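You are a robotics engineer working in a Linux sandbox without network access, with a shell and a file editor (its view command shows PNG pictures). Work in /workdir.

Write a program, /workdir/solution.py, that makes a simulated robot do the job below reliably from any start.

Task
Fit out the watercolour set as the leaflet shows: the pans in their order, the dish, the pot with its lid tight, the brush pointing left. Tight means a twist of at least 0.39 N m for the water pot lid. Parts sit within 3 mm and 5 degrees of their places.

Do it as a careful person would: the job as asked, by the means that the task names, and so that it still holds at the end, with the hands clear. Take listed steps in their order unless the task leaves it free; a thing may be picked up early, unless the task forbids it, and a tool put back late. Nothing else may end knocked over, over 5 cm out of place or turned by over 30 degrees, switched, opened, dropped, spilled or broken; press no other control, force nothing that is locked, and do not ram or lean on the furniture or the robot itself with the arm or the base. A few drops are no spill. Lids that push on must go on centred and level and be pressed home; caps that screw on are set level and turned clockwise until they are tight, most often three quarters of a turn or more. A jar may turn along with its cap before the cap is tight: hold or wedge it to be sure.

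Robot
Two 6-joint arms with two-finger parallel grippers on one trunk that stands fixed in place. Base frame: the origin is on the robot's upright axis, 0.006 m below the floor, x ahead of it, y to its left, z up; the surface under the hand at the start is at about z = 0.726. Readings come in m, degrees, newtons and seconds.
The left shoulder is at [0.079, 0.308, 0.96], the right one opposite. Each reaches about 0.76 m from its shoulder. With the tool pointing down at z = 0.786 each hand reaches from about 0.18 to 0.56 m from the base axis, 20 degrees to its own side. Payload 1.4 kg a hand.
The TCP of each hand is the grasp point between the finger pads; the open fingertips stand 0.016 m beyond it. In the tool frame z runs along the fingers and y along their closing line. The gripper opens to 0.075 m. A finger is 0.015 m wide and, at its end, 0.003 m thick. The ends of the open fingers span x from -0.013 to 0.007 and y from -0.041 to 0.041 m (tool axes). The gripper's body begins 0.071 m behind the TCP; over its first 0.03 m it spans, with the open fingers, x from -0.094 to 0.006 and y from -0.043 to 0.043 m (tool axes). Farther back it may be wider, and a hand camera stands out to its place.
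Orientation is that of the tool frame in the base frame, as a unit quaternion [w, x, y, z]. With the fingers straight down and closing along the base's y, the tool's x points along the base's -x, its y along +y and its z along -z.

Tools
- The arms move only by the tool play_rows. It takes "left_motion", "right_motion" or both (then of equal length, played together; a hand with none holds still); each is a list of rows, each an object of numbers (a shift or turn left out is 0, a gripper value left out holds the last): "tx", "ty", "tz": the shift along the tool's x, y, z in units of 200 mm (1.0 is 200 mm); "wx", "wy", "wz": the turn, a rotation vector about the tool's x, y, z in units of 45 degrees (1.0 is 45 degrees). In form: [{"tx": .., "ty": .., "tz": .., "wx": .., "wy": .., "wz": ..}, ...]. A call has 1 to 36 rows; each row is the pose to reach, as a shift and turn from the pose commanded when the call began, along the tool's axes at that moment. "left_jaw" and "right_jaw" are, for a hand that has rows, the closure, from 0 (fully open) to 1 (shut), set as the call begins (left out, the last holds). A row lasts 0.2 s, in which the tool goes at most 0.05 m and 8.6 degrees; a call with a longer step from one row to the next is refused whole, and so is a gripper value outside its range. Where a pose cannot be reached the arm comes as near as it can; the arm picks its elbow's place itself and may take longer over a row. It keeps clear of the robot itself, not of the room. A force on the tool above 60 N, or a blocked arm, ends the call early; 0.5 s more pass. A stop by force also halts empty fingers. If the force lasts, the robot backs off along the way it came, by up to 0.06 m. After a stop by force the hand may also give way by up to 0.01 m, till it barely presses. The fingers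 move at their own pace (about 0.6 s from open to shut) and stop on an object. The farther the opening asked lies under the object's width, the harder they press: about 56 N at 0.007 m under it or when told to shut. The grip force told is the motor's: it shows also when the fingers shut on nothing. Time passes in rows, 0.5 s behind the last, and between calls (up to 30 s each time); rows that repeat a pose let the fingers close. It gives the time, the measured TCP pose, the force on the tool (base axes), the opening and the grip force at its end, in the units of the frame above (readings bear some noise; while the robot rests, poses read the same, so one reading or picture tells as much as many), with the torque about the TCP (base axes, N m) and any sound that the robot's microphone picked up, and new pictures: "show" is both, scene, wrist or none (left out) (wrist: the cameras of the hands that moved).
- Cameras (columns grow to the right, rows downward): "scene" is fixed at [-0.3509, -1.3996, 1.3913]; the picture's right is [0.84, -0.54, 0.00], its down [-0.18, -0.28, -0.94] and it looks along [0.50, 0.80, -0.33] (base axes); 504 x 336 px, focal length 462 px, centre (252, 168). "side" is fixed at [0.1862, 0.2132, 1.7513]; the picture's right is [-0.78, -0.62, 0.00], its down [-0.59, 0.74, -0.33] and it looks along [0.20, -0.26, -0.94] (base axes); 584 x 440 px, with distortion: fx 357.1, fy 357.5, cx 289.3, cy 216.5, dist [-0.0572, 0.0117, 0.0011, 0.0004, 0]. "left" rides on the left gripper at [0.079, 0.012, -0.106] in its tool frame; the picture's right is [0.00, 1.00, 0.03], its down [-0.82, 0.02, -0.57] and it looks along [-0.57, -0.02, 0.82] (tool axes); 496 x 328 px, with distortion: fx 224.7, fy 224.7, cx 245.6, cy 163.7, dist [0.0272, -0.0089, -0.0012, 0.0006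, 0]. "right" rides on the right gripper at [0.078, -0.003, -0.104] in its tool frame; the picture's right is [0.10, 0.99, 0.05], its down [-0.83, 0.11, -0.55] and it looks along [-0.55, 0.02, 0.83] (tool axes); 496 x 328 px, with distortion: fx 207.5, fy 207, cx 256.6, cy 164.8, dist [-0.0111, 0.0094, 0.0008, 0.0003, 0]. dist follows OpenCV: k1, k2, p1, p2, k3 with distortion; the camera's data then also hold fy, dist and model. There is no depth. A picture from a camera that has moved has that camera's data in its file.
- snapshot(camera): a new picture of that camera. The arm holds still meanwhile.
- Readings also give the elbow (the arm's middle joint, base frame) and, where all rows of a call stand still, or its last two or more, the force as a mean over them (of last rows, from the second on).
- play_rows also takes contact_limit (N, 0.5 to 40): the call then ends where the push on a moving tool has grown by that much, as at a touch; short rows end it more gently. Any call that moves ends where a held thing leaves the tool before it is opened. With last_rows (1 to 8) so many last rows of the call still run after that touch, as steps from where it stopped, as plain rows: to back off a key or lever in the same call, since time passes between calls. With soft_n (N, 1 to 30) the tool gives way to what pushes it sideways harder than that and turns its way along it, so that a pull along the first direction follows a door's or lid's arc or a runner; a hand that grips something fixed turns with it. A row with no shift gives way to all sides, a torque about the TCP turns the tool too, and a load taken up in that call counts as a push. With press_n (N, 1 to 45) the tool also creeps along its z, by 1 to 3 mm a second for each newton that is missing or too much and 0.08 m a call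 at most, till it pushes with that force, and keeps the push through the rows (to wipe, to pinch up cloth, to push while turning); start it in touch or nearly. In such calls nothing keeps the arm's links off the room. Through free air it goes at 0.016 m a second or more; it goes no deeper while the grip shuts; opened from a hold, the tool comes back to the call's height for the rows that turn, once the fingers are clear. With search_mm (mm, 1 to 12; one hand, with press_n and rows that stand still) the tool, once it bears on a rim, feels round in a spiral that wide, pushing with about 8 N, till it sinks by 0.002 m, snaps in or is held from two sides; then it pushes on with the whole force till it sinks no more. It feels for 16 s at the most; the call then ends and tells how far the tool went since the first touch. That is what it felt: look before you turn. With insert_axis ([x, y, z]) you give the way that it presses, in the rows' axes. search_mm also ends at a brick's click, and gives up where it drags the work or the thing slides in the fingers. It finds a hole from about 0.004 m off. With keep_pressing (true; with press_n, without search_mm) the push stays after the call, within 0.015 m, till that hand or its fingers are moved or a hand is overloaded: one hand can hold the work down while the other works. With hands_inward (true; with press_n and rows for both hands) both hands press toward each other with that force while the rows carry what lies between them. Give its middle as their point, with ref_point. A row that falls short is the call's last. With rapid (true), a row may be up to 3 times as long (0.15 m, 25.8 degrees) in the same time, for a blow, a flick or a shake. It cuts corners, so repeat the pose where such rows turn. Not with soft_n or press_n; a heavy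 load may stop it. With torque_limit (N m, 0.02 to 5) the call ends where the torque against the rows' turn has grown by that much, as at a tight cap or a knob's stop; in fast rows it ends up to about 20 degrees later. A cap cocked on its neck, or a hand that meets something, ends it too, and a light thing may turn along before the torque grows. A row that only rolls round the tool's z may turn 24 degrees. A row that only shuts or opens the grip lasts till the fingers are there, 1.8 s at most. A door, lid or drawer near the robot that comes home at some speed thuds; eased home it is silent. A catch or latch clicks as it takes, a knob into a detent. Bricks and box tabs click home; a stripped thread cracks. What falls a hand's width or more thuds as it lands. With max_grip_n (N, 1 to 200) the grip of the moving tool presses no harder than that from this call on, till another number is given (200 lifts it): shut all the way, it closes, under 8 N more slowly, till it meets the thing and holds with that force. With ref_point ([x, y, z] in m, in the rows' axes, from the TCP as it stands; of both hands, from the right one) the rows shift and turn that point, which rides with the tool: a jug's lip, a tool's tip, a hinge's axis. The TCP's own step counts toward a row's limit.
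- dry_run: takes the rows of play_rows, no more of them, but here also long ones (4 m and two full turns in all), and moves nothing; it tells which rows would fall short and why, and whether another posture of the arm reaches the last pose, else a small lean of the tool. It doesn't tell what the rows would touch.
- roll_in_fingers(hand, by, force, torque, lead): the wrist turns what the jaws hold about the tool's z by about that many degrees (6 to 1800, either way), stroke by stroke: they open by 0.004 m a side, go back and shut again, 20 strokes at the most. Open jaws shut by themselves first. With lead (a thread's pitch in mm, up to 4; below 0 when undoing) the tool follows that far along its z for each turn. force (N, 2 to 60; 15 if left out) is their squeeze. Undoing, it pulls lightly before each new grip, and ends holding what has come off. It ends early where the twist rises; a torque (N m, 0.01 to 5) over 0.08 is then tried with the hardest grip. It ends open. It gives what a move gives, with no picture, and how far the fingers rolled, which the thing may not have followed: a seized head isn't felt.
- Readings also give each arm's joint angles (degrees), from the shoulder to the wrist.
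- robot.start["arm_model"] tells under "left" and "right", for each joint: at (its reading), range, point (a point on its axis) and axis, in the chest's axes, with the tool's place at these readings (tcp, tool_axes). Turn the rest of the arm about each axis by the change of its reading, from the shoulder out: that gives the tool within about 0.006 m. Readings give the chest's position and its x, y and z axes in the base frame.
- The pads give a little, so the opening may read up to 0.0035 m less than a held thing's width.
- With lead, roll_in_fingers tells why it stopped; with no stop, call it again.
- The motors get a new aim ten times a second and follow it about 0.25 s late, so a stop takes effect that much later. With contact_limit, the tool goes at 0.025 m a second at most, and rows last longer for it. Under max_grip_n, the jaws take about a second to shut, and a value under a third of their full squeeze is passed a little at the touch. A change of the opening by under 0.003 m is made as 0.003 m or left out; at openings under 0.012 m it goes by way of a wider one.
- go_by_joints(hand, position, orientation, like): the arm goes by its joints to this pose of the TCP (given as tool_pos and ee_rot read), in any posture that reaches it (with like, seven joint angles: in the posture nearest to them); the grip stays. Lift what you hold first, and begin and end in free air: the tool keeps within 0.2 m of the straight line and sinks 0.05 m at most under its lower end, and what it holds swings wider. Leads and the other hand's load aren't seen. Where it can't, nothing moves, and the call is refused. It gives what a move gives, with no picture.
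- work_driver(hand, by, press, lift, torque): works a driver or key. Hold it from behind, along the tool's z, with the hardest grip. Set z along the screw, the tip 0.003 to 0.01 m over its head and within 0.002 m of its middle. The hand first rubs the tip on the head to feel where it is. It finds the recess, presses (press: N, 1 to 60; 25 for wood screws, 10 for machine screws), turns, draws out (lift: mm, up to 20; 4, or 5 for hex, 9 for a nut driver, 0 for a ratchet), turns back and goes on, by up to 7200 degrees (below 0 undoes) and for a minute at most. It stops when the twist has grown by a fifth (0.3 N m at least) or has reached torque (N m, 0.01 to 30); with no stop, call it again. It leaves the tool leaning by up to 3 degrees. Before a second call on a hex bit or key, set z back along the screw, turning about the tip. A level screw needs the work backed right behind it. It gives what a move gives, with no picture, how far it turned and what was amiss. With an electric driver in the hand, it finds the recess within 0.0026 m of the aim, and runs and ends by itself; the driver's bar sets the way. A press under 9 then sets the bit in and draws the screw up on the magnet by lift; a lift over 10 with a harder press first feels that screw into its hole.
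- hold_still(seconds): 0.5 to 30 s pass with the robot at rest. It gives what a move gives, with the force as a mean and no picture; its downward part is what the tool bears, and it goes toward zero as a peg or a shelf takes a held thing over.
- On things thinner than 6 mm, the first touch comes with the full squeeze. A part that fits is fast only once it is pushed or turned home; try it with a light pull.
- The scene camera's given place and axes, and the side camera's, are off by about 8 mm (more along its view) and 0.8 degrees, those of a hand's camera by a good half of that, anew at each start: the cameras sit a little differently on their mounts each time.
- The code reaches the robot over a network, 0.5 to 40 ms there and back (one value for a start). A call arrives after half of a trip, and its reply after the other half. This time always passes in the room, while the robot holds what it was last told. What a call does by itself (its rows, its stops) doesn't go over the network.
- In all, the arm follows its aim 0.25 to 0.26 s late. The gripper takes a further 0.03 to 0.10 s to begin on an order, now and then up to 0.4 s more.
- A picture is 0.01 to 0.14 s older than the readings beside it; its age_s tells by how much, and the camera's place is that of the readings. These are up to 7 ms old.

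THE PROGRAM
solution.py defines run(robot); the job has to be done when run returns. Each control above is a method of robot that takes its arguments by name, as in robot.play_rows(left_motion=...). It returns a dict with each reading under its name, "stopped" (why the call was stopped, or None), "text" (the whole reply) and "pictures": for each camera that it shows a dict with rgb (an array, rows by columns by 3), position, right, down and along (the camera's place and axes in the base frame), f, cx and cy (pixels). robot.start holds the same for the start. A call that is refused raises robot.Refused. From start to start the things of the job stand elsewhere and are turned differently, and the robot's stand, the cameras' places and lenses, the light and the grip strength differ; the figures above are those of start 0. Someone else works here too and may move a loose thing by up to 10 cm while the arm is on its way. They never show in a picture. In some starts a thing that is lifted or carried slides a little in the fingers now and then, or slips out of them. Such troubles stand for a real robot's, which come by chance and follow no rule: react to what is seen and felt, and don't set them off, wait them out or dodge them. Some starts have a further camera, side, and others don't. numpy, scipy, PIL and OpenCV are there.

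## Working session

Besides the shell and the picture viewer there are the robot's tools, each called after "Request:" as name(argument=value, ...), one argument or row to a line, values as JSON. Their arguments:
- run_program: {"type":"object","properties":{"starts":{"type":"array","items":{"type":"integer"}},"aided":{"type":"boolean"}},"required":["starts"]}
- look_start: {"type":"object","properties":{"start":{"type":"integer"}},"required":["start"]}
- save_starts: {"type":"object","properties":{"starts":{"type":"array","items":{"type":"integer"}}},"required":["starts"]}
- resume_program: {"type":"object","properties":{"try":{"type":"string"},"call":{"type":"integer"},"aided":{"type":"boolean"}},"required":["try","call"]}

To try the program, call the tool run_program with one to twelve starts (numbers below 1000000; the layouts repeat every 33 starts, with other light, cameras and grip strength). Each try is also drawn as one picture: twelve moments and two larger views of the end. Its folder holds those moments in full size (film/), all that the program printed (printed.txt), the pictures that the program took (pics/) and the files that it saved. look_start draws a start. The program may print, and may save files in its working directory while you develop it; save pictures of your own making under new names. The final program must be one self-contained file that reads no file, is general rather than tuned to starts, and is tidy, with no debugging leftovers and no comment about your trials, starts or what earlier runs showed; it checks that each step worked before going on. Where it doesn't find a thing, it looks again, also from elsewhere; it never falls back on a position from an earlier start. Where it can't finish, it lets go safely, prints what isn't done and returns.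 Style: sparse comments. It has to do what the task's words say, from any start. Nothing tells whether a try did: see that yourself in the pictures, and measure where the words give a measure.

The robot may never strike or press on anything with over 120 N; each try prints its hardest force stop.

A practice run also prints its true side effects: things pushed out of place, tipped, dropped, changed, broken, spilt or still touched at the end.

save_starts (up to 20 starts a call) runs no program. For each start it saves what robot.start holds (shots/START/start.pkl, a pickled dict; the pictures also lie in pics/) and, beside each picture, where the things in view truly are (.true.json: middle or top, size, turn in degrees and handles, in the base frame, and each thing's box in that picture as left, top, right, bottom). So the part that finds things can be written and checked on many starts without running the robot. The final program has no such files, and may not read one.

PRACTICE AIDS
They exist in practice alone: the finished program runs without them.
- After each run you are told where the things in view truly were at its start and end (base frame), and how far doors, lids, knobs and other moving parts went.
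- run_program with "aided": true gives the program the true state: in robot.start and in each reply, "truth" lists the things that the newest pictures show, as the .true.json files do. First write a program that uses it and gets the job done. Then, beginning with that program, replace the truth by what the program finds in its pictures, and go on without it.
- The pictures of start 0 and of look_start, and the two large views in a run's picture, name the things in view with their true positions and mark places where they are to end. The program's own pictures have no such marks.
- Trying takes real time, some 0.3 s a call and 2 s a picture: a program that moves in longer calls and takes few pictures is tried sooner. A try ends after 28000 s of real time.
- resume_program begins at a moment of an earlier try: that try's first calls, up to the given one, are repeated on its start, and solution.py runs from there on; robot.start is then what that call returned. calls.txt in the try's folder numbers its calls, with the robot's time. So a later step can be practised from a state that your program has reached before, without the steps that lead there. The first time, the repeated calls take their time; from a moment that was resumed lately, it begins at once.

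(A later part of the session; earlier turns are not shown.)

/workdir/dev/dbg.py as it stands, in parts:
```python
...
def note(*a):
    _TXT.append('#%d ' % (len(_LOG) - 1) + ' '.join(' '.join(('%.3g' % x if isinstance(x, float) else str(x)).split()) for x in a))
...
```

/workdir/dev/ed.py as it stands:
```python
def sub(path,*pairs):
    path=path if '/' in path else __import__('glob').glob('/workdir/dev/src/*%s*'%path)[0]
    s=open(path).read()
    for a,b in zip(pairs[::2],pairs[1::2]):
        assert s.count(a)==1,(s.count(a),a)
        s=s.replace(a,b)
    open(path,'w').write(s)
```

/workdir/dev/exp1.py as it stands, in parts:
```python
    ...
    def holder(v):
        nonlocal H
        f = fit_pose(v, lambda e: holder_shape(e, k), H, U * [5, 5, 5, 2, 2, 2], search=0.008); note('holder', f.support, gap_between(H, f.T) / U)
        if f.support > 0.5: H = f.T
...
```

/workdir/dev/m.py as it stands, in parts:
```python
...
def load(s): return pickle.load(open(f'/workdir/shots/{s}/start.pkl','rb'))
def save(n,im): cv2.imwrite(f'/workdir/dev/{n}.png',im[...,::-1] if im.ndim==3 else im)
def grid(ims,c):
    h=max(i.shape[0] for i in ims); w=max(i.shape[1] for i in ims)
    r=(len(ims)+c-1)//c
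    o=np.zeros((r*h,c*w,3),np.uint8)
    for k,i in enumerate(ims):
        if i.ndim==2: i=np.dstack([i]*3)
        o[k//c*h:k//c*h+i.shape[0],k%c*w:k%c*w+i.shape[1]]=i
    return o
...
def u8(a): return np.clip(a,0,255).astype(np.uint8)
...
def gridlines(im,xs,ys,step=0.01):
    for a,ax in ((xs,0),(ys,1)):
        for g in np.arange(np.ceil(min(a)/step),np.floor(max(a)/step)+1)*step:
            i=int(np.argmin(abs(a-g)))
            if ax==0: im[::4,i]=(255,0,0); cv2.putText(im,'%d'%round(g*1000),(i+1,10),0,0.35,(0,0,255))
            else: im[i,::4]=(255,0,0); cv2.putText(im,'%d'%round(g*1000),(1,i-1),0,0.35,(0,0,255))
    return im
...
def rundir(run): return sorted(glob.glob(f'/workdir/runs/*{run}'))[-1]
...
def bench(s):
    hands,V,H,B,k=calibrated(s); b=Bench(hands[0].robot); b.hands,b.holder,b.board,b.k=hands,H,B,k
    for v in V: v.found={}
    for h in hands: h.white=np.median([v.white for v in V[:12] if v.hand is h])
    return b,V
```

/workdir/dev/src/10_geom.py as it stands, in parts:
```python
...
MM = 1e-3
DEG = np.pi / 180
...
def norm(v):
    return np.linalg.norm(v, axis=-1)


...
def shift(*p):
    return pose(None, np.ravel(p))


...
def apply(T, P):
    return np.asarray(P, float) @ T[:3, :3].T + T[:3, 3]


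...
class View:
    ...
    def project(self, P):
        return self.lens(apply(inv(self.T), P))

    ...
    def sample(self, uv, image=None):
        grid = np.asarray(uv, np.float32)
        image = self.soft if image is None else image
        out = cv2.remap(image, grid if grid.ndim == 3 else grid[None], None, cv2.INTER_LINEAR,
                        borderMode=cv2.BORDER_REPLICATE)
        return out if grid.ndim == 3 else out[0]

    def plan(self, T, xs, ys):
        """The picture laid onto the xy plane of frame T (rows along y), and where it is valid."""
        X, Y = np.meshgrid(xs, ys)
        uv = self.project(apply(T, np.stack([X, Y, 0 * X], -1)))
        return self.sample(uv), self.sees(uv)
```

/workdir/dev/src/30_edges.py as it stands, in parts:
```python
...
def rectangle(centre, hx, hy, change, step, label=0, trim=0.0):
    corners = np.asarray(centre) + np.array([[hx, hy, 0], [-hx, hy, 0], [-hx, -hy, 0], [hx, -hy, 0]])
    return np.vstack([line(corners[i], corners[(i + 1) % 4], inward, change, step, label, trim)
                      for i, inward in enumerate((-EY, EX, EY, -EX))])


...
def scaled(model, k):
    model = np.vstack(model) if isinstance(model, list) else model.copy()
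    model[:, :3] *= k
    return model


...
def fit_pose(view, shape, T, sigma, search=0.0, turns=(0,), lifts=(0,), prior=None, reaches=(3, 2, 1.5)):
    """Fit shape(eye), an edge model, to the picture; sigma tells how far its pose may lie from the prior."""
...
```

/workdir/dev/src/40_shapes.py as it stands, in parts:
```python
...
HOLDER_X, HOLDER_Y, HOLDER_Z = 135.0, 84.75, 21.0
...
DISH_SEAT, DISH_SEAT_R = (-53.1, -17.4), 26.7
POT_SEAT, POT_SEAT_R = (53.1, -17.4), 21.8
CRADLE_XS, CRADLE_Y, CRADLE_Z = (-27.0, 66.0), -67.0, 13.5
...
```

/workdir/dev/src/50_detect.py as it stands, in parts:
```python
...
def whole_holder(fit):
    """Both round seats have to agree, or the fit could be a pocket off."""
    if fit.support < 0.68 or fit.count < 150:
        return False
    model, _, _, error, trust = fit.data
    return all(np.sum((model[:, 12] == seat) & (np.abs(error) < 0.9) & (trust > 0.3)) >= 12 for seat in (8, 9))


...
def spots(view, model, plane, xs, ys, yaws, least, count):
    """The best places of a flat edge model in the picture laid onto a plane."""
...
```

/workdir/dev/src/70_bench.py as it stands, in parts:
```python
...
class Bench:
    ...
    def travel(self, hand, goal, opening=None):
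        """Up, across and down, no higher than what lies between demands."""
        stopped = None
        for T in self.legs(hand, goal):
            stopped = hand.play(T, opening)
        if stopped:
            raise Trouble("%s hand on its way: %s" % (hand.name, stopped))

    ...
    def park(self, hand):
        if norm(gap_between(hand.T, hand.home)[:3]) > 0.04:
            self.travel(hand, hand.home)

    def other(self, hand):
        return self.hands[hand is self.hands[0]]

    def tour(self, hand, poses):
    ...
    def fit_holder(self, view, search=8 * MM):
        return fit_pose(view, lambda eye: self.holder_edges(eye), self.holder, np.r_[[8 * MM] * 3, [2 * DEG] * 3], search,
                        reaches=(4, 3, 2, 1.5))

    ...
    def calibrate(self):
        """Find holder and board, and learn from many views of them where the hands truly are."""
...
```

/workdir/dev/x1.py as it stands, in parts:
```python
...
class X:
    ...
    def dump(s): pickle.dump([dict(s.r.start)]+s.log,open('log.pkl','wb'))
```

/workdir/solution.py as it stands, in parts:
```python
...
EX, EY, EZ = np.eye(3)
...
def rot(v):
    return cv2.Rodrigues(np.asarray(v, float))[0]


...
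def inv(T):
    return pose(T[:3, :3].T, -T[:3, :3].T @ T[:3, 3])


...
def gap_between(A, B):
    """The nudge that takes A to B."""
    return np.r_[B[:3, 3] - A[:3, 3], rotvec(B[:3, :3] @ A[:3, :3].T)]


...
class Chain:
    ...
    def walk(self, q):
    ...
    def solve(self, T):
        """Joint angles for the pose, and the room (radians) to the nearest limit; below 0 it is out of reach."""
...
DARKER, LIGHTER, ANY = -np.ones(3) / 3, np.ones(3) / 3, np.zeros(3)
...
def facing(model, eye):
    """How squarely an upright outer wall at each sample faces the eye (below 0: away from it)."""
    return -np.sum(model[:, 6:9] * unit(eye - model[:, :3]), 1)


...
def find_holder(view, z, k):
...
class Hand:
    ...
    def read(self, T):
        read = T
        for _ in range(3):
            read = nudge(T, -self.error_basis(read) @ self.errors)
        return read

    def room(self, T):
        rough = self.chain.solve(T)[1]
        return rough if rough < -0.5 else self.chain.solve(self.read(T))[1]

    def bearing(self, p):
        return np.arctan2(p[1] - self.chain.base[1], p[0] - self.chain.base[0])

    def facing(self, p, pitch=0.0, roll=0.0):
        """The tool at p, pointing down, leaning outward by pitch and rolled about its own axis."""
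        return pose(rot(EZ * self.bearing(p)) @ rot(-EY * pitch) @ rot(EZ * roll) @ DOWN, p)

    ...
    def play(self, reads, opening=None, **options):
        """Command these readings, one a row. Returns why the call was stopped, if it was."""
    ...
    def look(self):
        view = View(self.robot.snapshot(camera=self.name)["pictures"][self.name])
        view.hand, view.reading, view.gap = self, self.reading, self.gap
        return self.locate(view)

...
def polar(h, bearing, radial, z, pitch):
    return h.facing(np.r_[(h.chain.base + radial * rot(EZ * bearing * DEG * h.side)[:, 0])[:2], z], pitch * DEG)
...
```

```bash
cd /workdir/dev && cat > t.py <<'EOF'
from m import *
ims=[];acc=[]
xs=np.arange(-170,170,0.5); ys=np.arange(110,-110,-0.5)
for s in (0,1,2,3,4,5,6,7,9,10):
    b,V=bench(s)
    for v in V[-2:]+V[26:28]:
        sheet=b.sheet
        X, Y = np.arange(-0.3, 0.42, 2.5 * MM), np.arange(-0.03, 0.3, 2.5 * MM)
        k=0.36*MM
        frame = scaled(rectangle((0, 0, 0), HOLDER_X, HOLDER_Y, DARKER, 9, 0, 6), k)
        for T in spots(v, frame, sheet, X, Y, np.array([-4, 0, 4]) * DEG, 0.55, 4):
            fit = fit_pose(v, lambda eye: frame, T, np.r_[[20 * MM] * 3, [8 * DEG] * 3], reaches=(5, 3, 2, 1.5))
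            uv = v.project(apply(fit.T, np.array([(*DISH_SEAT, 0), (*POT_SEAT, 0), (0, 0, 0)]) * k)); light=v.sample(uv).mean(1)
            if fit.count>0.8*len(frame) and light[0]>1.6*max(light[1:]):
                im,ok=v.plan(fit.T,xs*k,ys*k); d=norm(fit.T[:3,3]-v.T[:3,3])
                acc.append((d,im/np.percentile(im,90)*235)); break
acc.sort(key=lambda a:a[0]); print([round(a[0],2) for a in acc])
im=u8(np.mean([a[1] for a in acc[:10]],0)).copy()
gridlines(im,xs/1000,ys/1000,0.02)
# holder top views
H=[]
for s in (0,1,2,3,4,5,6,7,9,10):
    b,V=bench(s)
    for v in V:
        if norm(v.T[:3,3]-b.holder[:3,3])>0.27: continue
        f=b.fit_holder(v)
        if whole_holder(f):
            im2,ok=v.plan(f.T@shift(0,0,13.5*b.k),xs*b.k,ys*b.k); H.append((im2/np.median(im2[100:340,100:580])*70*ok[...,None],ok))
print(len(H))
im2=u8(sum(h[0] for h in H)/(sum(h[1] for h in H)[...,None]+1e-6)*1.6).copy(); gridlines(im2,xs/1000,ys/1000,0.02)
save('a',grid([im,im2],2))
EOF
python3 t.py
```

```text
[np.float64(0.25), np.float64(0.25), np.float64(0.26), np.float64(0.26), np.float64(0.27), np.float64(0.28), np.float64(0.28), np.float64(0.29), np.float64(0.29), np.float64(0.3), np.float64(0.31), np.float64(0.33), np.float64(0.34), np.float64(0.34), np.float64(0.35), np.float64(0.35), np.float64(0.36), np.float64(0.36), np.float64(0.36), np.float64(0.37), np.float64(0.37), np.float64(0.37), np.float64(0.38), np.float64(0.4), np.float64(0.41), np.float64(0.42), np.float64(0.42), np.float64(0.44), np.float64(0.45), np.float64(0.49)]
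88
```

View /workdir/dev/a.png

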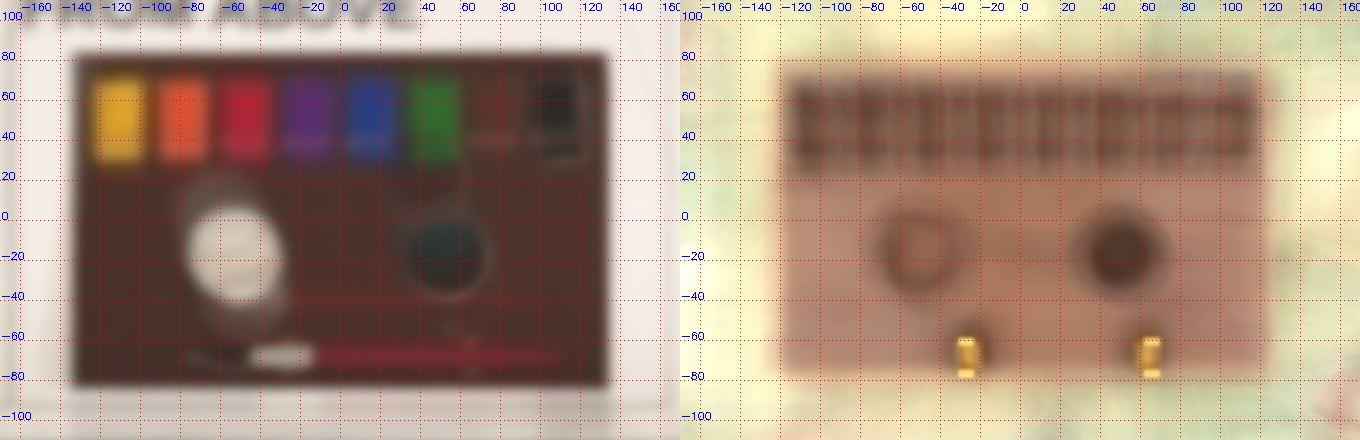

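```bash
cd /workdir/dev && cat > t.py <<'EOF'
from m import *
F=[]
for s in (0,1,2,3,4,5,6,7,9,10):
    b,V=bench(s)
    for v in V:
        if norm(v.T[:3,3]-b.holder[:3,3])>0.3: continue
        f=b.fit_holder(v)
        if whole_holder(f): v.slopes=None; F.append((v,f.T,b.k))
o=[]
for cx in (-26.5,65.5):
  for z in (5,11,13.5,16):
    xs=np.arange(cx-16,cx+16,0.1); ys=np.arange(-52,-84,-0.1); H=[]
    for v,T,k in F:
        if norm(v.T[:3,3]-apply(T,np.array([cx,-68,10])*k))>0.22: continue
        im2,ok=v.plan(T@shift(0,0,z*k),xs*k,ys*k); H.append((im2/v.white*230*ok[...,None],ok))
    im2=u8(sum(h[0] for h in H)/(sum(h[1] for h in H)[...,None]+1e-6)*1.1).copy()
    if z==13.5:
        g=im2.mean(2); print(cx,len(H)); 
        i=np.abs(xs-cx)<2; print('y',[(round(y,1),int(x)) for y,x in zip(ys[::8],g[:,i].mean(1)[::8])])
        j=np.abs(ys+60.5)<1; print('x',[(round(y,1),int(x)) for y,x in zip(xs[80:240:8],g[j].mean(0)[80:240:8])])
    gridlines(im2,xs/1000,ys/1000,0.005); o.append(im2)
save('a',grid(o,4))
EOF
python3 t.py | sed 's/np.float64//g'
```

```text
-26.5 31
y [((-52.0), 91), ((-52.8), 88), ((-53.6), 85), ((-54.4), 82), ((-55.2), 79), ((-56.0), 76), ((-56.8), 72), ((-57.6), 74), ((-58.4), 96), ((-59.2), 133), ((-60.0), 146), ((-60.8), 146), ((-61.6), 148), ((-62.4), 133), ((-63.2), 111), ((-64.0), 103), ((-64.8), 105), ((-65.6), 108), ((-66.4), 111), ((-67.2), 112), ((-68.0), 113), ((-68.8), 113), ((-69.6), 111), ((-70.4), 108), ((-71.2), 103), ((-72.0), 98), ((-72.8), 93), ((-73.6), 96), ((-74.4), 118), ((-75.2), 149), ((-76.0), 156), ((-76.8), 157), ((-77.6), 159), ((-78.4), 131), ((-79.2), 99), ((-80.0), 94), ((-80.8), 98), ((-81.6), 103), ((-82.4), 107), ((-83.2), 112)]
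x [((-34.5), 81), ((-33.7), 79), ((-32.9), 78), ((-32.1), 82), ((-31.3), 101), ((-30.5), 131), ((-29.7), 143), ((-28.9), 144), ((-28.1), 145), ((-27.3), 145), ((-26.5), 146), ((-25.7), 147), ((-24.9), 147), ((-24.1), 139), ((-23.3), 115), ((-22.5), 84), ((-21.7), 69), ((-20.9), 67), ((-20.1), 69), ((-19.3), 71)]
65.5 27
y [((-52.0), 85), ((-52.8), 81), ((-53.6), 77), ((-54.4), 74), ((-55.2), 74), ((-56.0), 75), ((-56.8), 73), ((-57.6), 73), ((-58.4), 93), ((-59.2), 126), ((-60.0), 137), ((-60.8), 138), ((-61.6), 147), ((-62.4), 136), ((-63.2), 115), ((-64.0), 108), ((-64.8), 109), ((-65.6), 115), ((-66.4), 119), ((-67.2), 122), ((-68.0), 122), ((-68.8), 122), ((-69.6), 121), ((-70.4), 116), ((-71.2), 107), ((-72.0), 95), ((-72.8), 85), ((-73.6), 84), ((-74.4), 108), ((-75.2), 147), ((-76.0), 161), ((-76.8), 162), ((-77.6), 159), ((-78.4), 135), ((-79.2), 110), ((-80.0), 106), ((-80.8), 107), ((-81.6), 111), ((-82.4), 116), ((-83.2), 121)]
x [((57.5), 85), ((58.3), 82), ((59.1), 79), ((59.9), 75), ((60.7), 77), ((61.5), 102), ((62.3), 134), ((63.1), 139), ((63.9), 138), ((64.7), 138), ((65.5), 138), ((66.3), 138), ((67.1), 137), ((67.9), 138), ((68.7), 140), ((69.5), 117), ((70.3), 88), ((71.1), 76), ((71.9), 74), ((72.7), 79)]
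```

View /workdir/dev/a.png

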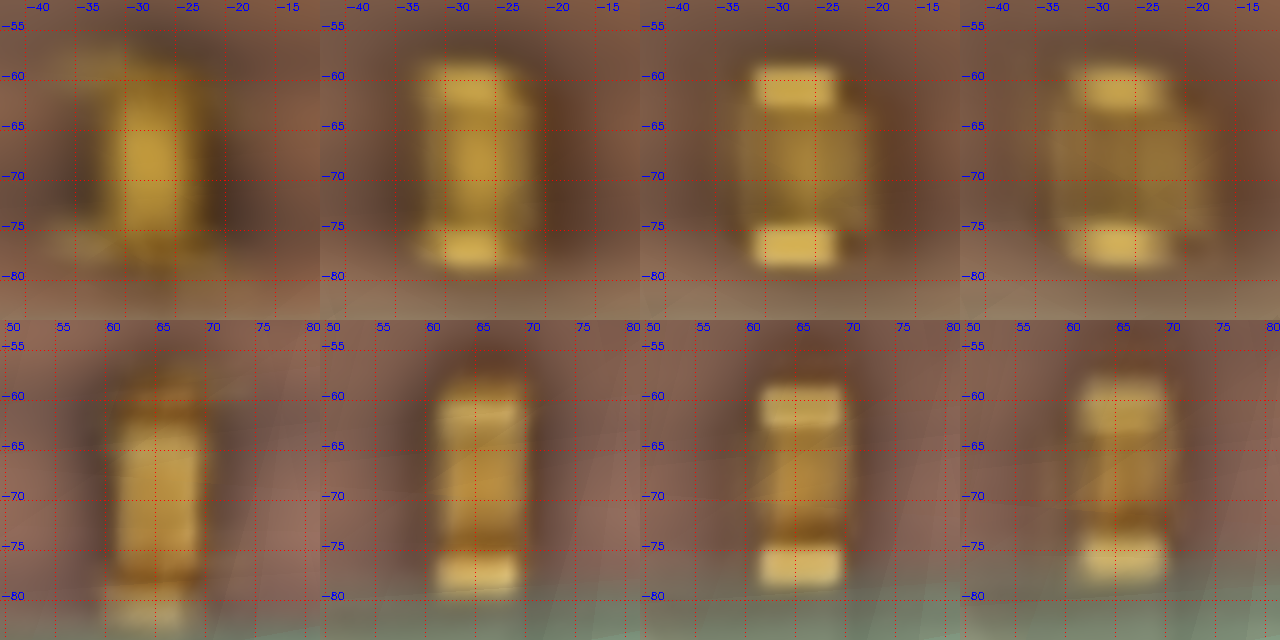

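```bash
cd /workdir/dev && python3 - <<'EOF'
from ed import sub
sub('shapes','CRADLE_XS, CRADLE_Y, CRADLE_Z = (-27.0, 66.0), -67.0, 13.5','CRADLE_XS, CRADLE_Y, CRADLE_Z = (-27.1, 65.7), -68.55, 13.5')
EOF
cat > exp3.py <<'EOF'
def run(robot):
    b = Bench(robot)
    views = b.calibrate(); note('calls', robot.n, b.holder[:3,3], b.k)
    for h in b.hands:
        b.park(b.other(h))
        p = b.holder[:3,3] + EZ*0.06; p = p - 0.05*rot(EZ*h.bearing(p))[:,0]
        T = next(T for T in (h.facing(p, a*DEG) for a in (10,20,30,40)) if h.room(T) > 6*DEG)
        b.travel(h, T)
        q0 = h.chain.solve(h.command)[0]
        def rec(tag, pic):
            qr = h.chain.solve(h.reading)[0]; qc = h.chain.solve(h.command)[0]; qv = None
            if pic:
                v = h.look(); f = b.fit_holder(v); qv = h.chain.solve(h.read(b.holder @ inv(f.T) @ v.tool))[0]
                qr = h.chain.solve(v.reading)[0]
            R.append((h.name, tag, qc, qr, qv, np.array(h.reply[h.name+'_joint angles']), h.reading, None if not pic else b.holder @ inv(f.T) @ v.tool, h.T, h.command))
        for j in range(6):
            a = [0.1,0.15,0.15,0.3,0.3,0.3][j]
            for i in [8,7,6,5,4,3,2,1,0,-1,-2,-3,-4,-3,-2,-1,0,1,2,3,4,5,6]:
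                q = q0.copy(); q[j] += i*a*DEG
                h.play([h.chain.walk(q)[0]]*2); rec(('stair', j), h.name=='right' or j==0)
    _pickle.dump(R, open('R.pkl','wb'))
R = []
EOF
cat src/*.py exp3.py dbg.py > ../solution.py
```

```text
(no output)
```

Request:
run_program(
  starts=[33,34,35],
)

```text
start 33: the program ran to its end; ended at 579 s after 793 calls; force stops 0; side effects: none; picture: runs/011_start33/film.png
truly, at the start (base frame, m): walnut paint holder middle [0.452, -0.096, 0.752], turned -30.0 degrees; yellow paint pan middle [0.483, 0.063, 0.742], turned -14.0 degrees; orange paint pan middle [0.331, 0.147, 0.733], turned -95.0 degrees; red paint pan middle [0.659, 0.109, 0.742], turned 133.0 degrees; purple paint pan middle [0.641, 0.049, 0.742], turned 85.0 degrees; blue paint pan middle [0.552, 0.119, 0.742], turned 126.0 degrees; green paint pan middle [0.567, 0.055, 0.742], turned 85.0 degrees; brown paint pan middle [0.344, 0.085, 0.733], turned 156.0 degrees; black paint pan middle [0.559, 0.182, 0.742], turned 38.0 degrees; mixing dish middle [0.415, -0.289, 0.741], turned -68.0 degrees; water pot middle [0.386, -0.424, 0.75], turned -176.0 degrees; red paint brush middle [0.638, -0.337, 0.749], turned 85.0 degrees; water pot lid middle [0.546, -0.369, 0.741], turned 166.0 degrees; watercolour work board middle [0.561, -0.112, 0.738], turned -95.0 degrees
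truly, at the end (base frame, m): walnut paint holder middle [0.452, -0.096, 0.752], turned -30.0 degrees; yellow paint pan middle [0.483, 0.063, 0.742], turned -14.0 degrees; orange paint pan middle [0.331, 0.147, 0.733], turned -95.0 degrees; red paint pan middle [0.659, 0.109, 0.742], turned 133.0 degrees; purple paint pan middle [0.641, 0.049, 0.742], turned 85.0 degrees; blue paint pan middle [0.552, 0.119, 0.742], turned 126.0 degrees; green paint pan middle [0.567, 0.055, 0.742], turned 85.0 degrees; brown paint pan middle [0.344, 0.085, 0.733], turned 156.0 degrees; black paint pan middle [0.559, 0.182, 0.742], turned 38.0 degrees; mixing dish middle [0.415, -0.289, 0.741], turned -68.0 degrees; water pot middle [0.386, -0.424, 0.75], turned -176.0 degrees; red paint brush middle [0.638, -0.337, 0.749], turned 85.0 degrees; water pot lid middle [0.546, -0.369, 0.741], turned 166.0 degrees; watercolour work board middle [0.561, -0.112, 0.738], turned -95.0 degrees; watercolour leaflet middle [0.783, -0.265, 0.857], turned -96.0 degrees

start 34: the program ran to its end; ended at 593 s after 852 calls; force stops 0; side effects: none; picture: runs/011_start34/film.png
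truly, at the start (base frame, m): walnut paint holder middle [0.335, -0.125, 0.745], turned -88.0 degrees; yellow paint pan middle [0.56, 0.079, 0.737], turned -107.0 degrees; orange paint pan middle [0.41, 0.249, 0.729], turned -175.0 degrees; red paint pan middle [0.494, 0.005, 0.737], turned 90.0 degrees; purple paint pan middle [0.307, 0.07, 0.729], turned 17.0 degrees; blue paint pan middle [0.57, 0.009, 0.737], turned -125.0 degrees; green paint pan middle [0.478, 0.18, 0.737], turned -145.0 degrees; brown paint pan middle [0.398, 0.148, 0.734], turned -59.0 degrees; black paint pan middle [0.497, 0.086, 0.737], turned -50.0 degrees; mixing dish middle [0.362, -0.333, 0.739], turned -116.0 degrees; water pot middle [0.295, -0.422, 0.745], turned 32.0 degrees; red paint brush middle [0.547, -0.384, 0.745], turned -100.0 degrees; water pot lid middle [0.45, -0.408, 0.736], turned 64.0 degrees; watercolour work board middle [0.487, -0.149, 0.733], turned -100.0 degrees; watercolour leaflet middle [0.716, -0.267, 0.844], turned -97.0 degrees
truly, at the end (base frame, m): walnut paint holder middle [0.335, -0.125, 0.745], turned -88.0 degrees; yellow paint pan middle [0.56, 0.079, 0.737], turned -107.0 degrees; orange paint pan middle [0.41, 0.249, 0.729], turned -175.0 degrees; red paint pan middle [0.494, 0.005, 0.737], turned 90.0 degrees; purple paint pan middle [0.307, 0.07, 0.729], turned 17.0 degrees; blue paint pan middle [0.57, 0.009, 0.737], turned -125.0 degrees; green paint pan middle [0.478, 0.18, 0.737], turned -145.0 degrees; brown paint pan middle [0.398, 0.148, 0.734], turned -59.0 degrees; black paint pan middle [0.497, 0.086, 0.737], turned -50.0 degrees; mixing dish middle [0.362, -0.333, 0.739], turned -116.0 degrees; water pot middle [0.295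, -0.422, 0.745], turned 32.0 degrees; red paint brush middle [0.547, -0.384, 0.745], turned -100.0 degrees; water pot lid middle [0.45, -0.408, 0.736], turned 64.0 degrees; watercolour work board middle [0.487, -0.149, 0.733], turned -100.0 degrees; watercolour leaflet middle [0.716, -0.267, 0.844], turned -97.0 degrees

start 35: the program ran to its end; ended at 591 s after 823 calls; force stops 0; side effects: none; picture: runs/011_start35/film.png
truly, at the start (base frame, m): walnut paint holder middle [0.442, -0.15, 0.754], turned 168.0 degrees; yellow paint pan middle [0.621, 0.227, 0.74], turned -167.0 degrees; orange paint pan middle [0.516, 0.247, 0.735], turned -76.0 degrees; red paint pan middle [0.567, 0.12, 0.744], turned -14.0 degrees; purple paint pan middle [0.673, 0.094, 0.744], turned 90.0 degrees; blue paint pan middle [0.693, 0.044, 0.744], turned 134.0 degrees; green paint pan middle [0.528, 0.074, 0.744], turned 161.0 degrees; brown paint pan middle [0.626, 0.121, 0.744], turned 159.0 degrees; black paint pan middle [0.583, 0.048, 0.744], turned 170.0 degrees; mixing dish middle [0.389, -0.326, 0.742], turned 179.0 degrees; water pot middle [0.409, -0.401, 0.761], turned -54.0 degrees; red paint brush middle [0.628, -0.366, 0.752], turned 78.0 degrees; water pot lid middle [0.52, -0.362, 0.743], turned -36.0 degrees; watercolour work board middle [0.577, -0.124, 0.74], turned -102.0 degrees
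truly, at the end (base frame, m): walnut paint holder middle [0.442, -0.15, 0.754], turned 168.0 degrees; yellow paint pan middle [0.621, 0.227, 0.74], turned -167.0 degrees; orange paint pan middle [0.516, 0.247, 0.735], turned -76.0 degrees; red paint pan middle [0.567, 0.12, 0.744], turned -14.0 degrees; purple paint pan middle [0.673, 0.094, 0.744], turned 90.0 degrees; blue paint pan middle [0.693, 0.044, 0.744], turned 134.0 degrees; green paint pan middle [0.528, 0.074, 0.744], turned 161.0 degrees; brown paint pan middle [0.626, 0.121, 0.744], turned 159.0 degrees; black paint pan middle [0.583, 0.048, 0.744], turned 170.0 degrees; mixing dish middle [0.389, -0.326, 0.742], turned 179.0 degrees; water pot middle [0.409, -0.401, 0.761], turned -54.0 degrees; red paint brush middle [0.628, -0.366, 0.752], turned 78.0 degrees; water pot lid middle [0.52, -0.362, 0.743], turned -36.0 degrees; watercolour work board middle [0.577, -0.124, 0.74], turned -102.0 degrees; watercolour leaflet middle [0.805, -0.229, 0.858], turned -103.0 degrees
```

```bash
cd /workdir/dev && head -20 ../runs/011_start33/notes.txt | cut -c1-250; python3 -c "import matplotlib; print(matplotlib.__version__)"; cat > t.py <<'EOF'
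from m import *
def plot(series,w=400,h=260,t=''):
    im=np.full((h,w,3),255,np.uint8); A=np.vstack([s for s,_ in series]); lo,hi=A.min(0),A.max(0); 
    f=lambda s:np.column_stack([10+(s[:,0]-lo[0])/(hi[0]-lo[0])*(w-20),h-10-(s[:,1]-lo[1])/(hi[1]-lo[1]+1e-9)*(h-30)]).astype(np.int32)
    for s,c in series:
        cv2.polylines(im,[f(s)],False,c,1,cv2.LINE_AA)
        for p in f(s): cv2.circle(im,tuple(p.tolist()),2,c,-1)
    cv2.putText(im,'%s x%.2f y%.2f..%.2f'%(t,hi[0]-lo[0],lo[1],hi[1]),(3,12),0,0.45,(0,0,0)); return im
o=[]
for s in (33,34,35):
    R=pickle.load(open(rundir('011_start%d'%s)+'/R.pkl','rb'))
    for j in range(6):
        r=[x for x in R if x[0]=='right' and x[1][1]==j]; q0=r[8][2][j]
        c=np.array([x[2][j]-q0 for x in r])/DEG; rd=np.array([x[3][j]-q0 for x in r])/DEG; v=np.array([x[4][j]-q0 for x in r])/DEG
        o.append(plot([(np.c_[c,c],(200,200,200)),(np.c_[c,rd],(0,0,255)),(np.c_[c,v-v.mean()+rd.mean()],(255,0,0))],270,260,'j%d'%(j+1)))
save('a',grid(o,6))
EOF
python3 t.py
```

```text
#39 calls 129 [ 0.45 -0.09 0.76] 0.000961
#200 real time 547 cpu 17.5Traceback (most recent call last):
  File "<string>", line 1, in <module>
    import matplotlib; print(matplotlib.__version__)
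    ^^^^^^^^^^^^^^^^^
ModuleNotFoundError: No module named 'matplotlib'
```

View /workdir/dev/a.png

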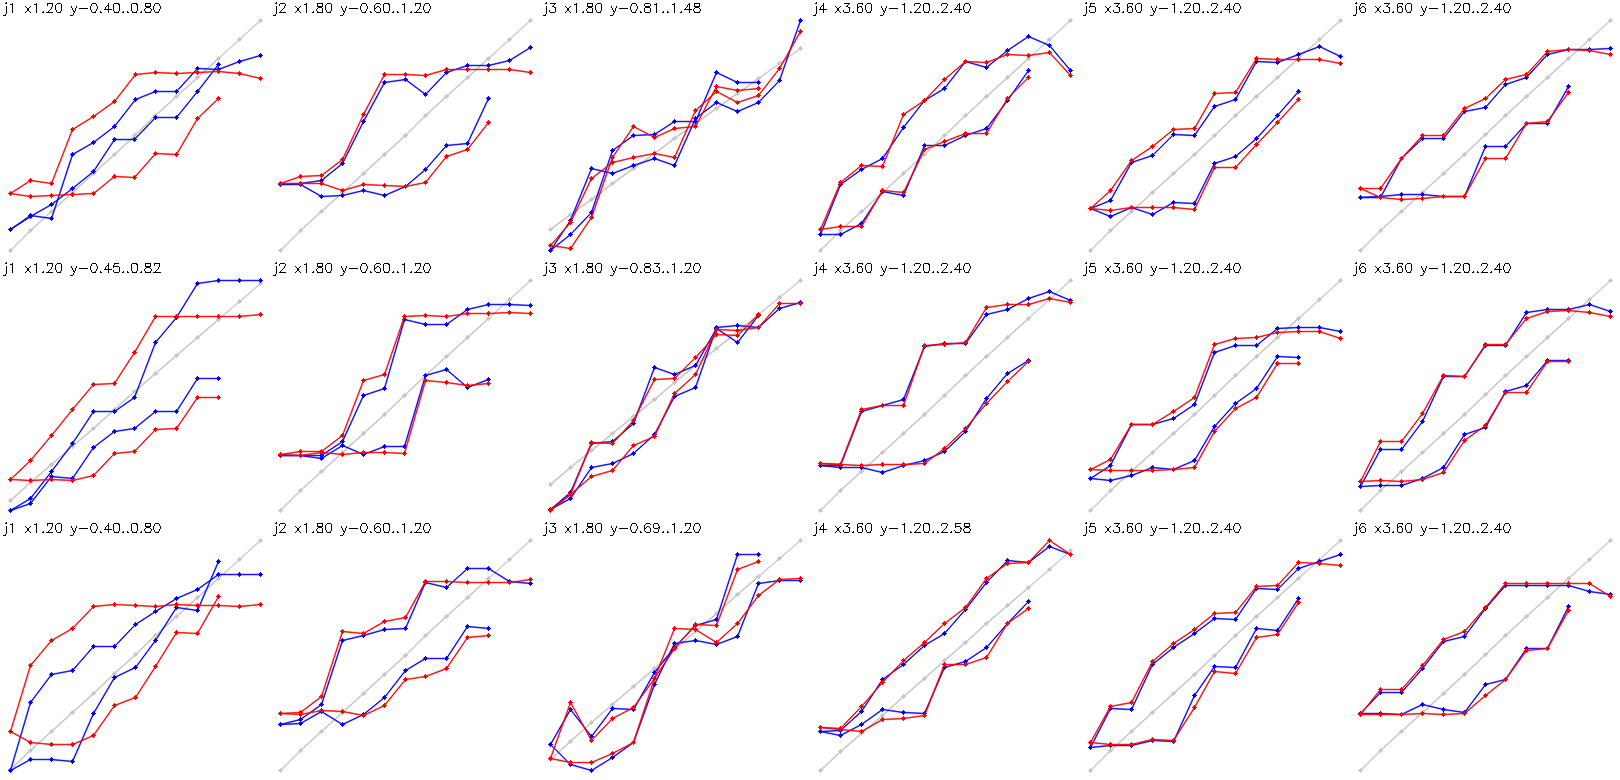

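```bash
cd /workdir/dev && cat > t.py <<'EOF'
from m import *
np.set_printoptions(precision=2,floatmode='fixed',sign=' ')
for s,js in ((34,(0,1)),(35,(2,))):
    R=pickle.load(open(rundir('011_start%d'%s)+'/R.pkl','rb'))
    for j in js:
        r=[x for x in R if x[0]=='right' and x[1][1]==j]; q0=r[8][2]; C=r[8][9]
        print(s,j,C[:3,3])
        for x in r: print('%5.2f'%((x[2][j]-q0[j])/DEG),(x[3]-q0)/DEG,'cmd',(x[9]-C)[:3,3]*1000,'rd',(x[6]-C)[:3,3]*1000,'vis',(x[7]-r[8][7])[:3,3]*1000)
print(R[0][6])
EOF
python3 t.py; sed -n 140,146p ../runs/011_start34/calls.txt | cut -c1-400
```

```text
34 0 [ 0.29 -0.16  0.80]
 0.80 [ 0.82 -0.01  0.31  0.06 -0.23 -0.26] cmd [-2.03  3.24  0.00] rd [-4.37  2.37 -0.91] vis [-2.70  0.80 -1.23]
 0.70 [ 0.82 -0.01  0.31  0.06 -0.23 -0.26] cmd [-1.77  2.83  0.00] rd [-4.37  2.37 -0.91] vis [-2.70  0.79 -1.23]
 0.60 [ 0.82 -0.01  0.31  0.06 -0.23 -0.26] cmd [-1.51  2.43  0.00] rd [-4.37  2.37 -0.91] vis [-2.70  0.78 -1.22]
 0.50 [ 0.80 -0.09  0.39 -0.05 -0.20 -0.28] cmd [-1.26  2.03  0.00] rd [-4.17  2.27 -0.81] vis [-2.70  0.79 -1.22]
 0.40 [ 0.61 -0.20  0.49 -0.03 -0.21 -0.35] cmd [-1.01  1.62  0.00] rd [-4.07  1.27 -0.61] vis [-2.95  0.59 -0.97]
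 0.30 [ 0.47 -0.12  0.10 -0.07 -0.12 -0.28] cmd [-0.75  1.22  0.00] rd [-1.37  1.97  0.19] vis [-0.71  1.75  0.16]
 0.20 [ 0.17 -0.00 -0.04  0.16 -0.31 -0.32] cmd [-0.50  0.81 -0.00] rd [-1.07  1.07  0.19] vis [-0.45  0.71  0.01]
 0.10 [ 0.09  0.05 -0.06  0.15 -0.20 -0.15] cmd [-0.25  0.41 -0.00] rd [-0.77  0.57 -0.01] vis [ 0.01  0.02  0.01]
 0.00 [ 0.09  0.05 -0.06  0.15 -0.20 -0.15] cmd [ 0.00  0.00  0.00] rd [-0.77  0.57 -0.01] vis [ 0.00  0.00  0.00]
-0.10 [-0.08  0.02 -0.02  0.11 -0.33 -0.32] cmd [ 0.25 -0.41  0.00] rd [-0.47  0.07 -0.01] vis [ 0.44 -0.57 -0.04]
-0.20 [-0.24 -0.02  0.06 -0.01 -0.19 -0.26] cmd [ 0.50 -0.81  0.00] rd [ 0.13 -0.83 -0.11] vis [ 0.80 -1.19 -0.01]
-0.30 [-0.39  0.08 -0.07  0.13 -0.23 -0.30] cmd [ 0.75 -1.22  0.00] rd [ 0.53 -1.33 -0.11] vis [ 1.19 -1.76 -0.07]
-0.40 [-0.45  0.07 -0.06  0.13 -0.24 -0.33] cmd [ 1.00 -1.63 -0.00] rd [ 0.63 -1.63 -0.11] vis [ 1.48 -2.19 -0.02]
-0.30 [-0.42  0.05 -0.03  0.12 -0.23 -0.29] cmd [ 0.75 -1.22  0.00] rd [ 0.43 -1.53 -0.11] vis [ 1.48 -2.21 -0.03]
-0.20 [-0.27 -0.04  0.09 -0.02 -0.20 -0.29] cmd [ 0.50 -0.81  0.00] rd [ 0.13 -1.03 -0.11] vis [ 1.47 -2.20 -0.02]
-0.10 [-0.28 -0.02  0.07 -0.02 -0.20 -0.30] cmd [ 0.25 -0.41  0.00] rd [ 0.23 -1.03 -0.11] vis [ 1.49 -2.21 -0.03]
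-0.00 [-0.11  0.06 -0.01  0.09 -0.21 -0.24] cmd [ 0.00 -0.00  0.00] rd [-0.37 -0.33 -0.21] vis [ 1.42 -2.07  0.02]
 0.10 [-0.02  0.00  0.04  0.07 -0.33 -0.40] cmd [-0.25  0.41  0.00] rd [-0.77  0.17 -0.11] vis [ 1.08 -1.59 -0.02]
 0.20 [-0.00 -0.03 -0.02  0.04 -0.30 -0.38] cmd [-0.50  0.81 -0.00] rd [-0.27  0.47  0.19] vis [ 1.47 -1.26  0.25]
 0.30 [ 0.09 -0.05 -0.01  0.06 -0.29 -0.29] cmd [-0.75  1.22 -0.00] rd [-0.57  0.87  0.29] vis [ 1.19 -0.77  0.24]
 0.40 [ 0.09 -0.05 -0.01  0.06 -0.29 -0.29] cmd [-1.01  1.62  0.00] rd [-0.57  0.87  0.29] vis [ 1.18 -0.75  0.24]
 0.50 [ 0.27 -0.03 -0.02  0.05 -0.28 -0.33] cmd [-1.26  2.03  0.00] rd [-0.97  1.57  0.19] vis [ 0.73 -0.02  0.26]
 0.60 [ 0.27 -0.03 -0.02  0.05 -0.28 -0.33] cmd [-1.51  2.43  0.00] rd [-0.97  1.57  0.19] vis [ 0.73 -0.01  0.28]
34 1 [ 0.29 -0.16  0.80]
 1.20 [-0.01  1.00  0.18  0.05 -0.16 -0.36] cmd [-2.82 -1.75 -5.28] rd [-3.67 -2.13 -4.91] vis [-3.45 -0.93 -3.11]
 1.05 [-0.01  1.01  0.11  0.11 -0.16 -0.37] cmd [-2.46 -1.53 -4.62] rd [-3.47 -2.03 -4.71] vis [-3.43 -0.95 -3.19]
 0.90 [-0.01  1.01  0.11  0.11 -0.16 -0.37] cmd [-2.10 -1.31 -3.96] rd [-3.47 -2.03 -4.71] vis [-3.43 -0.97 -3.21]
 0.75 [ 0.03  0.97 -0.21  0.11 -0.17 -0.33] cmd [-1.75 -1.09 -3.31] rd [-1.57 -0.53 -3.61] vis [-1.51  0.35 -2.17]
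 0.60 [-0.05  0.86 -0.27  0.14 -0.26 -0.39] cmd [-1.40 -0.87 -2.65] rd [-0.97 -0.33 -2.91] vis [-0.92  0.81 -1.67]
 0.45 [-0.05  0.86 -0.27  0.14 -0.26 -0.39] cmd [-1.05 -0.65 -1.99] rd [-0.97 -0.33 -2.91] vis [-0.92  0.82 -1.66]
 0.30 [-0.02  0.89 -0.32  0.16 -0.26 -0.37] cmd [-0.70 -0.43 -1.33] rd [-0.87 -0.13 -2.91] vis [-0.90  0.80 -1.67]
 0.15 [-0.23  0.35 -0.01  0.02 -0.28 -0.25] cmd [-0.35 -0.22 -0.66] rd [-0.57 -0.93 -1.51] vis [-0.36 -0.23 -0.34]
 0.00 [-0.18  0.30 -0.07  0.02 -0.25 -0.31] cmd [ 0.00  0.00  0.00] rd [-0.17 -0.53 -1.11] vis [ 0.00  0.00  0.00]
-0.15 [ 0.06 -0.06  0.12 -0.03 -0.18 -0.33] cmd [ 0.35  0.21  0.66] rd [-0.77  0.17 -0.11] vis [ 0.02  0.02  1.37]
-0.30 [ 0.07 -0.17  0.03  0.06 -0.15 -0.31] cmd [ 0.69  0.43  1.33] rd [-0.27  0.47  0.69] vis [ 0.35  0.23  1.99]
-0.45 [ 0.07 -0.17  0.03  0.06 -0.15 -0.31] cmd [ 1.03  0.64  2.00] rd [-0.27  0.47  0.69] vis [ 0.33  0.24  2.02]
-0.60 [ 0.01 -0.17 -0.08  0.02 -0.23 -0.37] cmd [ 1.37  0.85  2.66] rd [ 0.53  0.87  0.99] vis [ 0.87  0.59  2.31]
-0.45 [ 0.01 -0.17 -0.08  0.02 -0.23 -0.37] cmd [ 1.03  0.64  2.00] rd [ 0.53  0.87  0.99] vis [ 0.87  0.59  2.31]
-0.30 [ 0.08 -0.20 -0.04  0.01 -0.23 -0.31] cmd [ 0.69  0.43  1.33] rd [ 0.23  1.07  0.99] vis [ 0.82  0.70  2.38]
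-0.15 [ 0.03 -0.10 -0.11  0.09 -0.26 -0.35] cmd [ 0.35  0.21  0.66] rd [ 0.23  0.87  0.79] vis [ 0.74  0.77  2.33]
-0.00 [-0.04 -0.16  0.30  0.00 -0.21 -0.28] cmd [ 0.00  0.00  0.00] rd [-1.57 -0.73 -0.21] vis [-0.93 -0.34  1.41]
 0.15 [-0.01 -0.10  0.22  0.03 -0.21 -0.25] cmd [-0.35 -0.22 -0.66] rd [-1.37 -0.43 -0.21] vis [-0.70 -0.13  1.53]
 0.30 [-0.01 -0.10  0.22  0.03 -0.21 -0.25] cmd [-0.70 -0.43 -1.33] rd [-1.37 -0.43 -0.21] vis [-0.71 -0.13  1.52]
 0.45 [ 0.01  0.45  0.01  0.04 -0.19 -0.23] cmd [-1.05 -0.65 -1.99] rd [-1.47 -0.43 -2.01] vis [-0.74 -0.08 -0.19]
 0.60 [ 0.03  0.50  0.02  0.13 -0.11 -0.22] cmd [-1.40 -0.87 -2.65] rd [-1.87 -0.83 -2.21] vis [-1.04 -0.31 -0.42]
 0.75 [ 0.07  0.36  0.31 -0.02 -0.10 -0.18] cmd [-1.75 -1.09 -3.31] rd [-2.87 -1.23 -2.51] vis [-1.99 -0.97 -0.98]
 0.90 [ 0.06  0.42  0.29  0.05 -0.13 -0.18] cmd [-2.10 -1.31 -3.96] rd [-3.17 -1.33 -2.71] vis [-2.45 -1.27 -1.22]
35 2 [ 0.40 -0.16  0.82]
 1.20 [ 0.09  0.40  0.86  0.07 -0.09  0.33] cmd [-7.32 -3.07 -4.60] rd [-6.90 -1.75 -5.73] vis [-8.44 -3.21 -5.60]
 1.05 [ 0.09  0.40  0.86  0.07 -0.09  0.33] cmd [-6.40 -2.68 -4.03] rd [-6.90 -1.75 -5.73] vis [-8.44 -3.19 -5.60]
 0.90 [ 0.00  0.35  0.84 -0.11 -0.18  0.23] cmd [-5.48 -2.30 -3.47] rd [-5.80 -1.65 -5.33] vis [-7.43 -2.88 -5.09]
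 0.75 [ 0.06  0.44  0.41  0.12 -0.14  0.40] cmd [-4.56 -1.91 -2.89] rd [-4.40 -0.65 -4.23] vis [-5.96 -2.22 -4.17]
 0.60 [ 0.19  0.40  0.34  0.14  0.01  0.40] cmd [-3.65 -1.53 -2.32] rd [-4.10 -0.15 -3.73] vis [-5.43 -2.07 -3.70]
 0.45 [ 0.13  0.31  0.38  0.19 -0.00  0.35] cmd [-2.73 -1.15 -1.74] rd [-4.20 -0.55 -3.33] vis [-5.73 -2.30 -3.40]
 0.30 [ 0.13  0.33  0.35  0.20 -0.00  0.34] cmd [-1.82 -0.76 -1.17] rd [-4.10 -0.55 -3.33] vis [-5.70 -2.28 -3.41]
 0.15 [ 0.07  0.28  0.01  0.12 -0.04  0.29] cmd [-0.91 -0.38 -0.58] rd [-1.50  0.25 -1.73] vis [-3.03 -1.24 -1.88]
 0.00 [ 0.11  0.32 -0.46  0.09  0.04  0.29] cmd [ 0.00  0.00  0.00] rd [ 1.40  1.45 -0.13] vis [ 0.00  0.00  0.00]
-0.15 [ 0.08  0.31 -0.59  0.22  0.05  0.37] cmd [ 0.91  0.38  0.59] rd [ 1.70  1.45  0.37] vis [ 0.22  0.08  0.44]
-0.30 [ 0.01  0.34 -0.69  0.27 -0.08  0.31] cmd [ 1.82  0.76  1.18] rd [ 2.10  1.45  0.57] vis [ 0.57  0.21  0.59]
-0.45 [ 0.15  0.25 -0.64  0.23  0.07  0.33] cmd [ 2.72  1.14  1.77] rd [ 2.00  1.95  0.97] vis [ 0.58  0.21  0.57]
-0.60 [ 0.04  0.10 -0.48  0.08 -0.03  0.34] cmd [ 3.63  1.52  2.36] rd [ 2.10  1.55  1.27] vis [ 0.52  0.22  1.03]
-0.45 [ 0.09 -0.00 -0.19  0.03  0.07  0.38] cmd [ 2.72  1.14  1.77] rd [ 0.80  1.05  0.77] vis [-0.83 -0.43  0.51]
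-0.30 [-0.11 -0.02 -0.41 -0.11 -0.12  0.31] cmd [ 1.82  0.76  1.18] rd [ 3.00  1.15  1.77] vis [ 1.36  0.17  1.71]
-0.15 [-0.08 -0.07 -0.18 -0.18 -0.14  0.34] cmd [ 0.91  0.38  0.59] rd [ 1.90  0.95  1.17] vis [ 0.26 -0.28  1.03]
 0.00 [-0.05  0.04 -0.19  0.07 -0.09  0.25] cmd [ 0.00 -0.00  0.00] rd [ 0.70  0.45  0.47] vis [-0.92 -0.74  0.64]
 0.15 [-0.05 -0.01  0.12  0.05 -0.13  0.28] cmd [-0.91 -0.38 -0.58] rd [-1.00 -0.15 -0.43] vis [-2.21 -1.30 -0.23]
 0.30 [-0.01  0.01  0.32  0.07 -0.05  0.32] cmd [-1.82 -0.76 -1.17] rd [-2.40 -0.65 -1.33] vis [-3.84 -1.95 -1.15]
 0.45 [-0.06  0.02  0.50  0.00 -0.08  0.27] cmd [-2.73 -1.15 -1.74] rd [-3.10 -1.25 -2.03] vis [-4.85 -2.39 -1.82]
 0.60 [-0.05  0.02  0.55 -0.07 -0.19  0.30] cmd [-3.65 -1.53 -2.32] rd [-3.30 -0.85 -2.23] vis [-4.85 -2.39 -1.80]
 0.75 [-0.04 -0.05  1.08 -0.17 -0.15  0.18] cmd [-4.56 -1.91 -2.89] rd [-5.90 -2.15 -3.83] vis [-7.60 -3.52 -3.43]
 0.90 [-0.10  0.03  1.08 -0.14 -0.18  0.13] cmd [-5.48 -2.30 -3.47] rd [-6.10 -2.55 -4.33] vis [-7.86 -3.88 -3.62]
[[-0.59  0.78  0.23  0.40]
 [ 0.70  0.63 -0.34 -0.13]
 [-0.41 -0.03 -0.91  0.83]
 [ 0.00  0.00  0.00  1.00]]
140 160.1 s snapshot
141 162.6 s play_rows
142 162.6 s snapshot
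143 165.2 s play_rows
144 165.2 s snapshot
145 166.1 s play_rows
146 166.1 s snapshot
```

```bash
cd /workdir/dev && cat > exp3.py <<'EOF'
def run(robot):
    b = Bench(robot); h = b.hands[1]; rng = np.random.default_rng(0)
    for v in b.tour(h, [h.polar(*o) for o in HIGH[2:]]):
        f = find_holder(v, 0.75, MM)
        if f: b.holder = f.T; break
    p = b.holder[:3,3] + EZ*0.07; p = p - 0.03*rot(EZ*h.bearing(p))[:,0]
    T = next(T for T in (h.facing(p, a*DEG) for a in (10,20,30,40)) if h.room(T) > 6*DEG)
    b.travel(h, T); b.holder = b.fit_holder(h.look(), 0.025).T; b.holder = b.fit_holder(h.look(), 0.01).T
    C0 = h.command
    W = lambda q: h.chain.walk(q)[0]
    A = np.array([0.7,0.8,0.5,1.6,1.6,1.6])*DEG
    for tag in ('dither', 'hold', 'fast', 'slow', 'down'):
        for i in range(4 if tag == 'hold' else 9):
            G = h.command if tag == 'hold' else shift(rng.uniform(-1.5,1.5,3)*MM) @ C0; q = h.chain.solve(G)[0]
            if tag == 'dither': rows = [W(q + A*s) for s in (1,-.85,.7,-.58,.46,-.36,.27,-.18,.1) for _ in range(2)] + [G]*2
            if tag == 'hold': rows = [G]*4
            if tag == 'fast': rows = [W(q - 1.5*A)]*3 + [G]*3
            if tag == 'slow': rows = [W(q - 1.5*A*s) for s in (1,1,1,.8,.6,.45,.3,.2,.1)] + [G]*2
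            if tag == 'down':
                qu = h.chain.solve(shift(0,0,0.012)@G)[0] + A*[1,0,0,0,1,1]
                rows = [W(q + (qu-q)*s) for s in (1,1,1,.66,.33)] + [G]*3
            h.play(rows); v = h.look(); f = b.fit_holder(v)
            note(tag, gap_between(G, b.holder @ inv(f.T) @ v.tool)/U, gap_between(G, v.reading)/U, f.support)
EOF
cat src/*.py exp3.py dbg.py > ../solution.py
```

```text
(no output)
```

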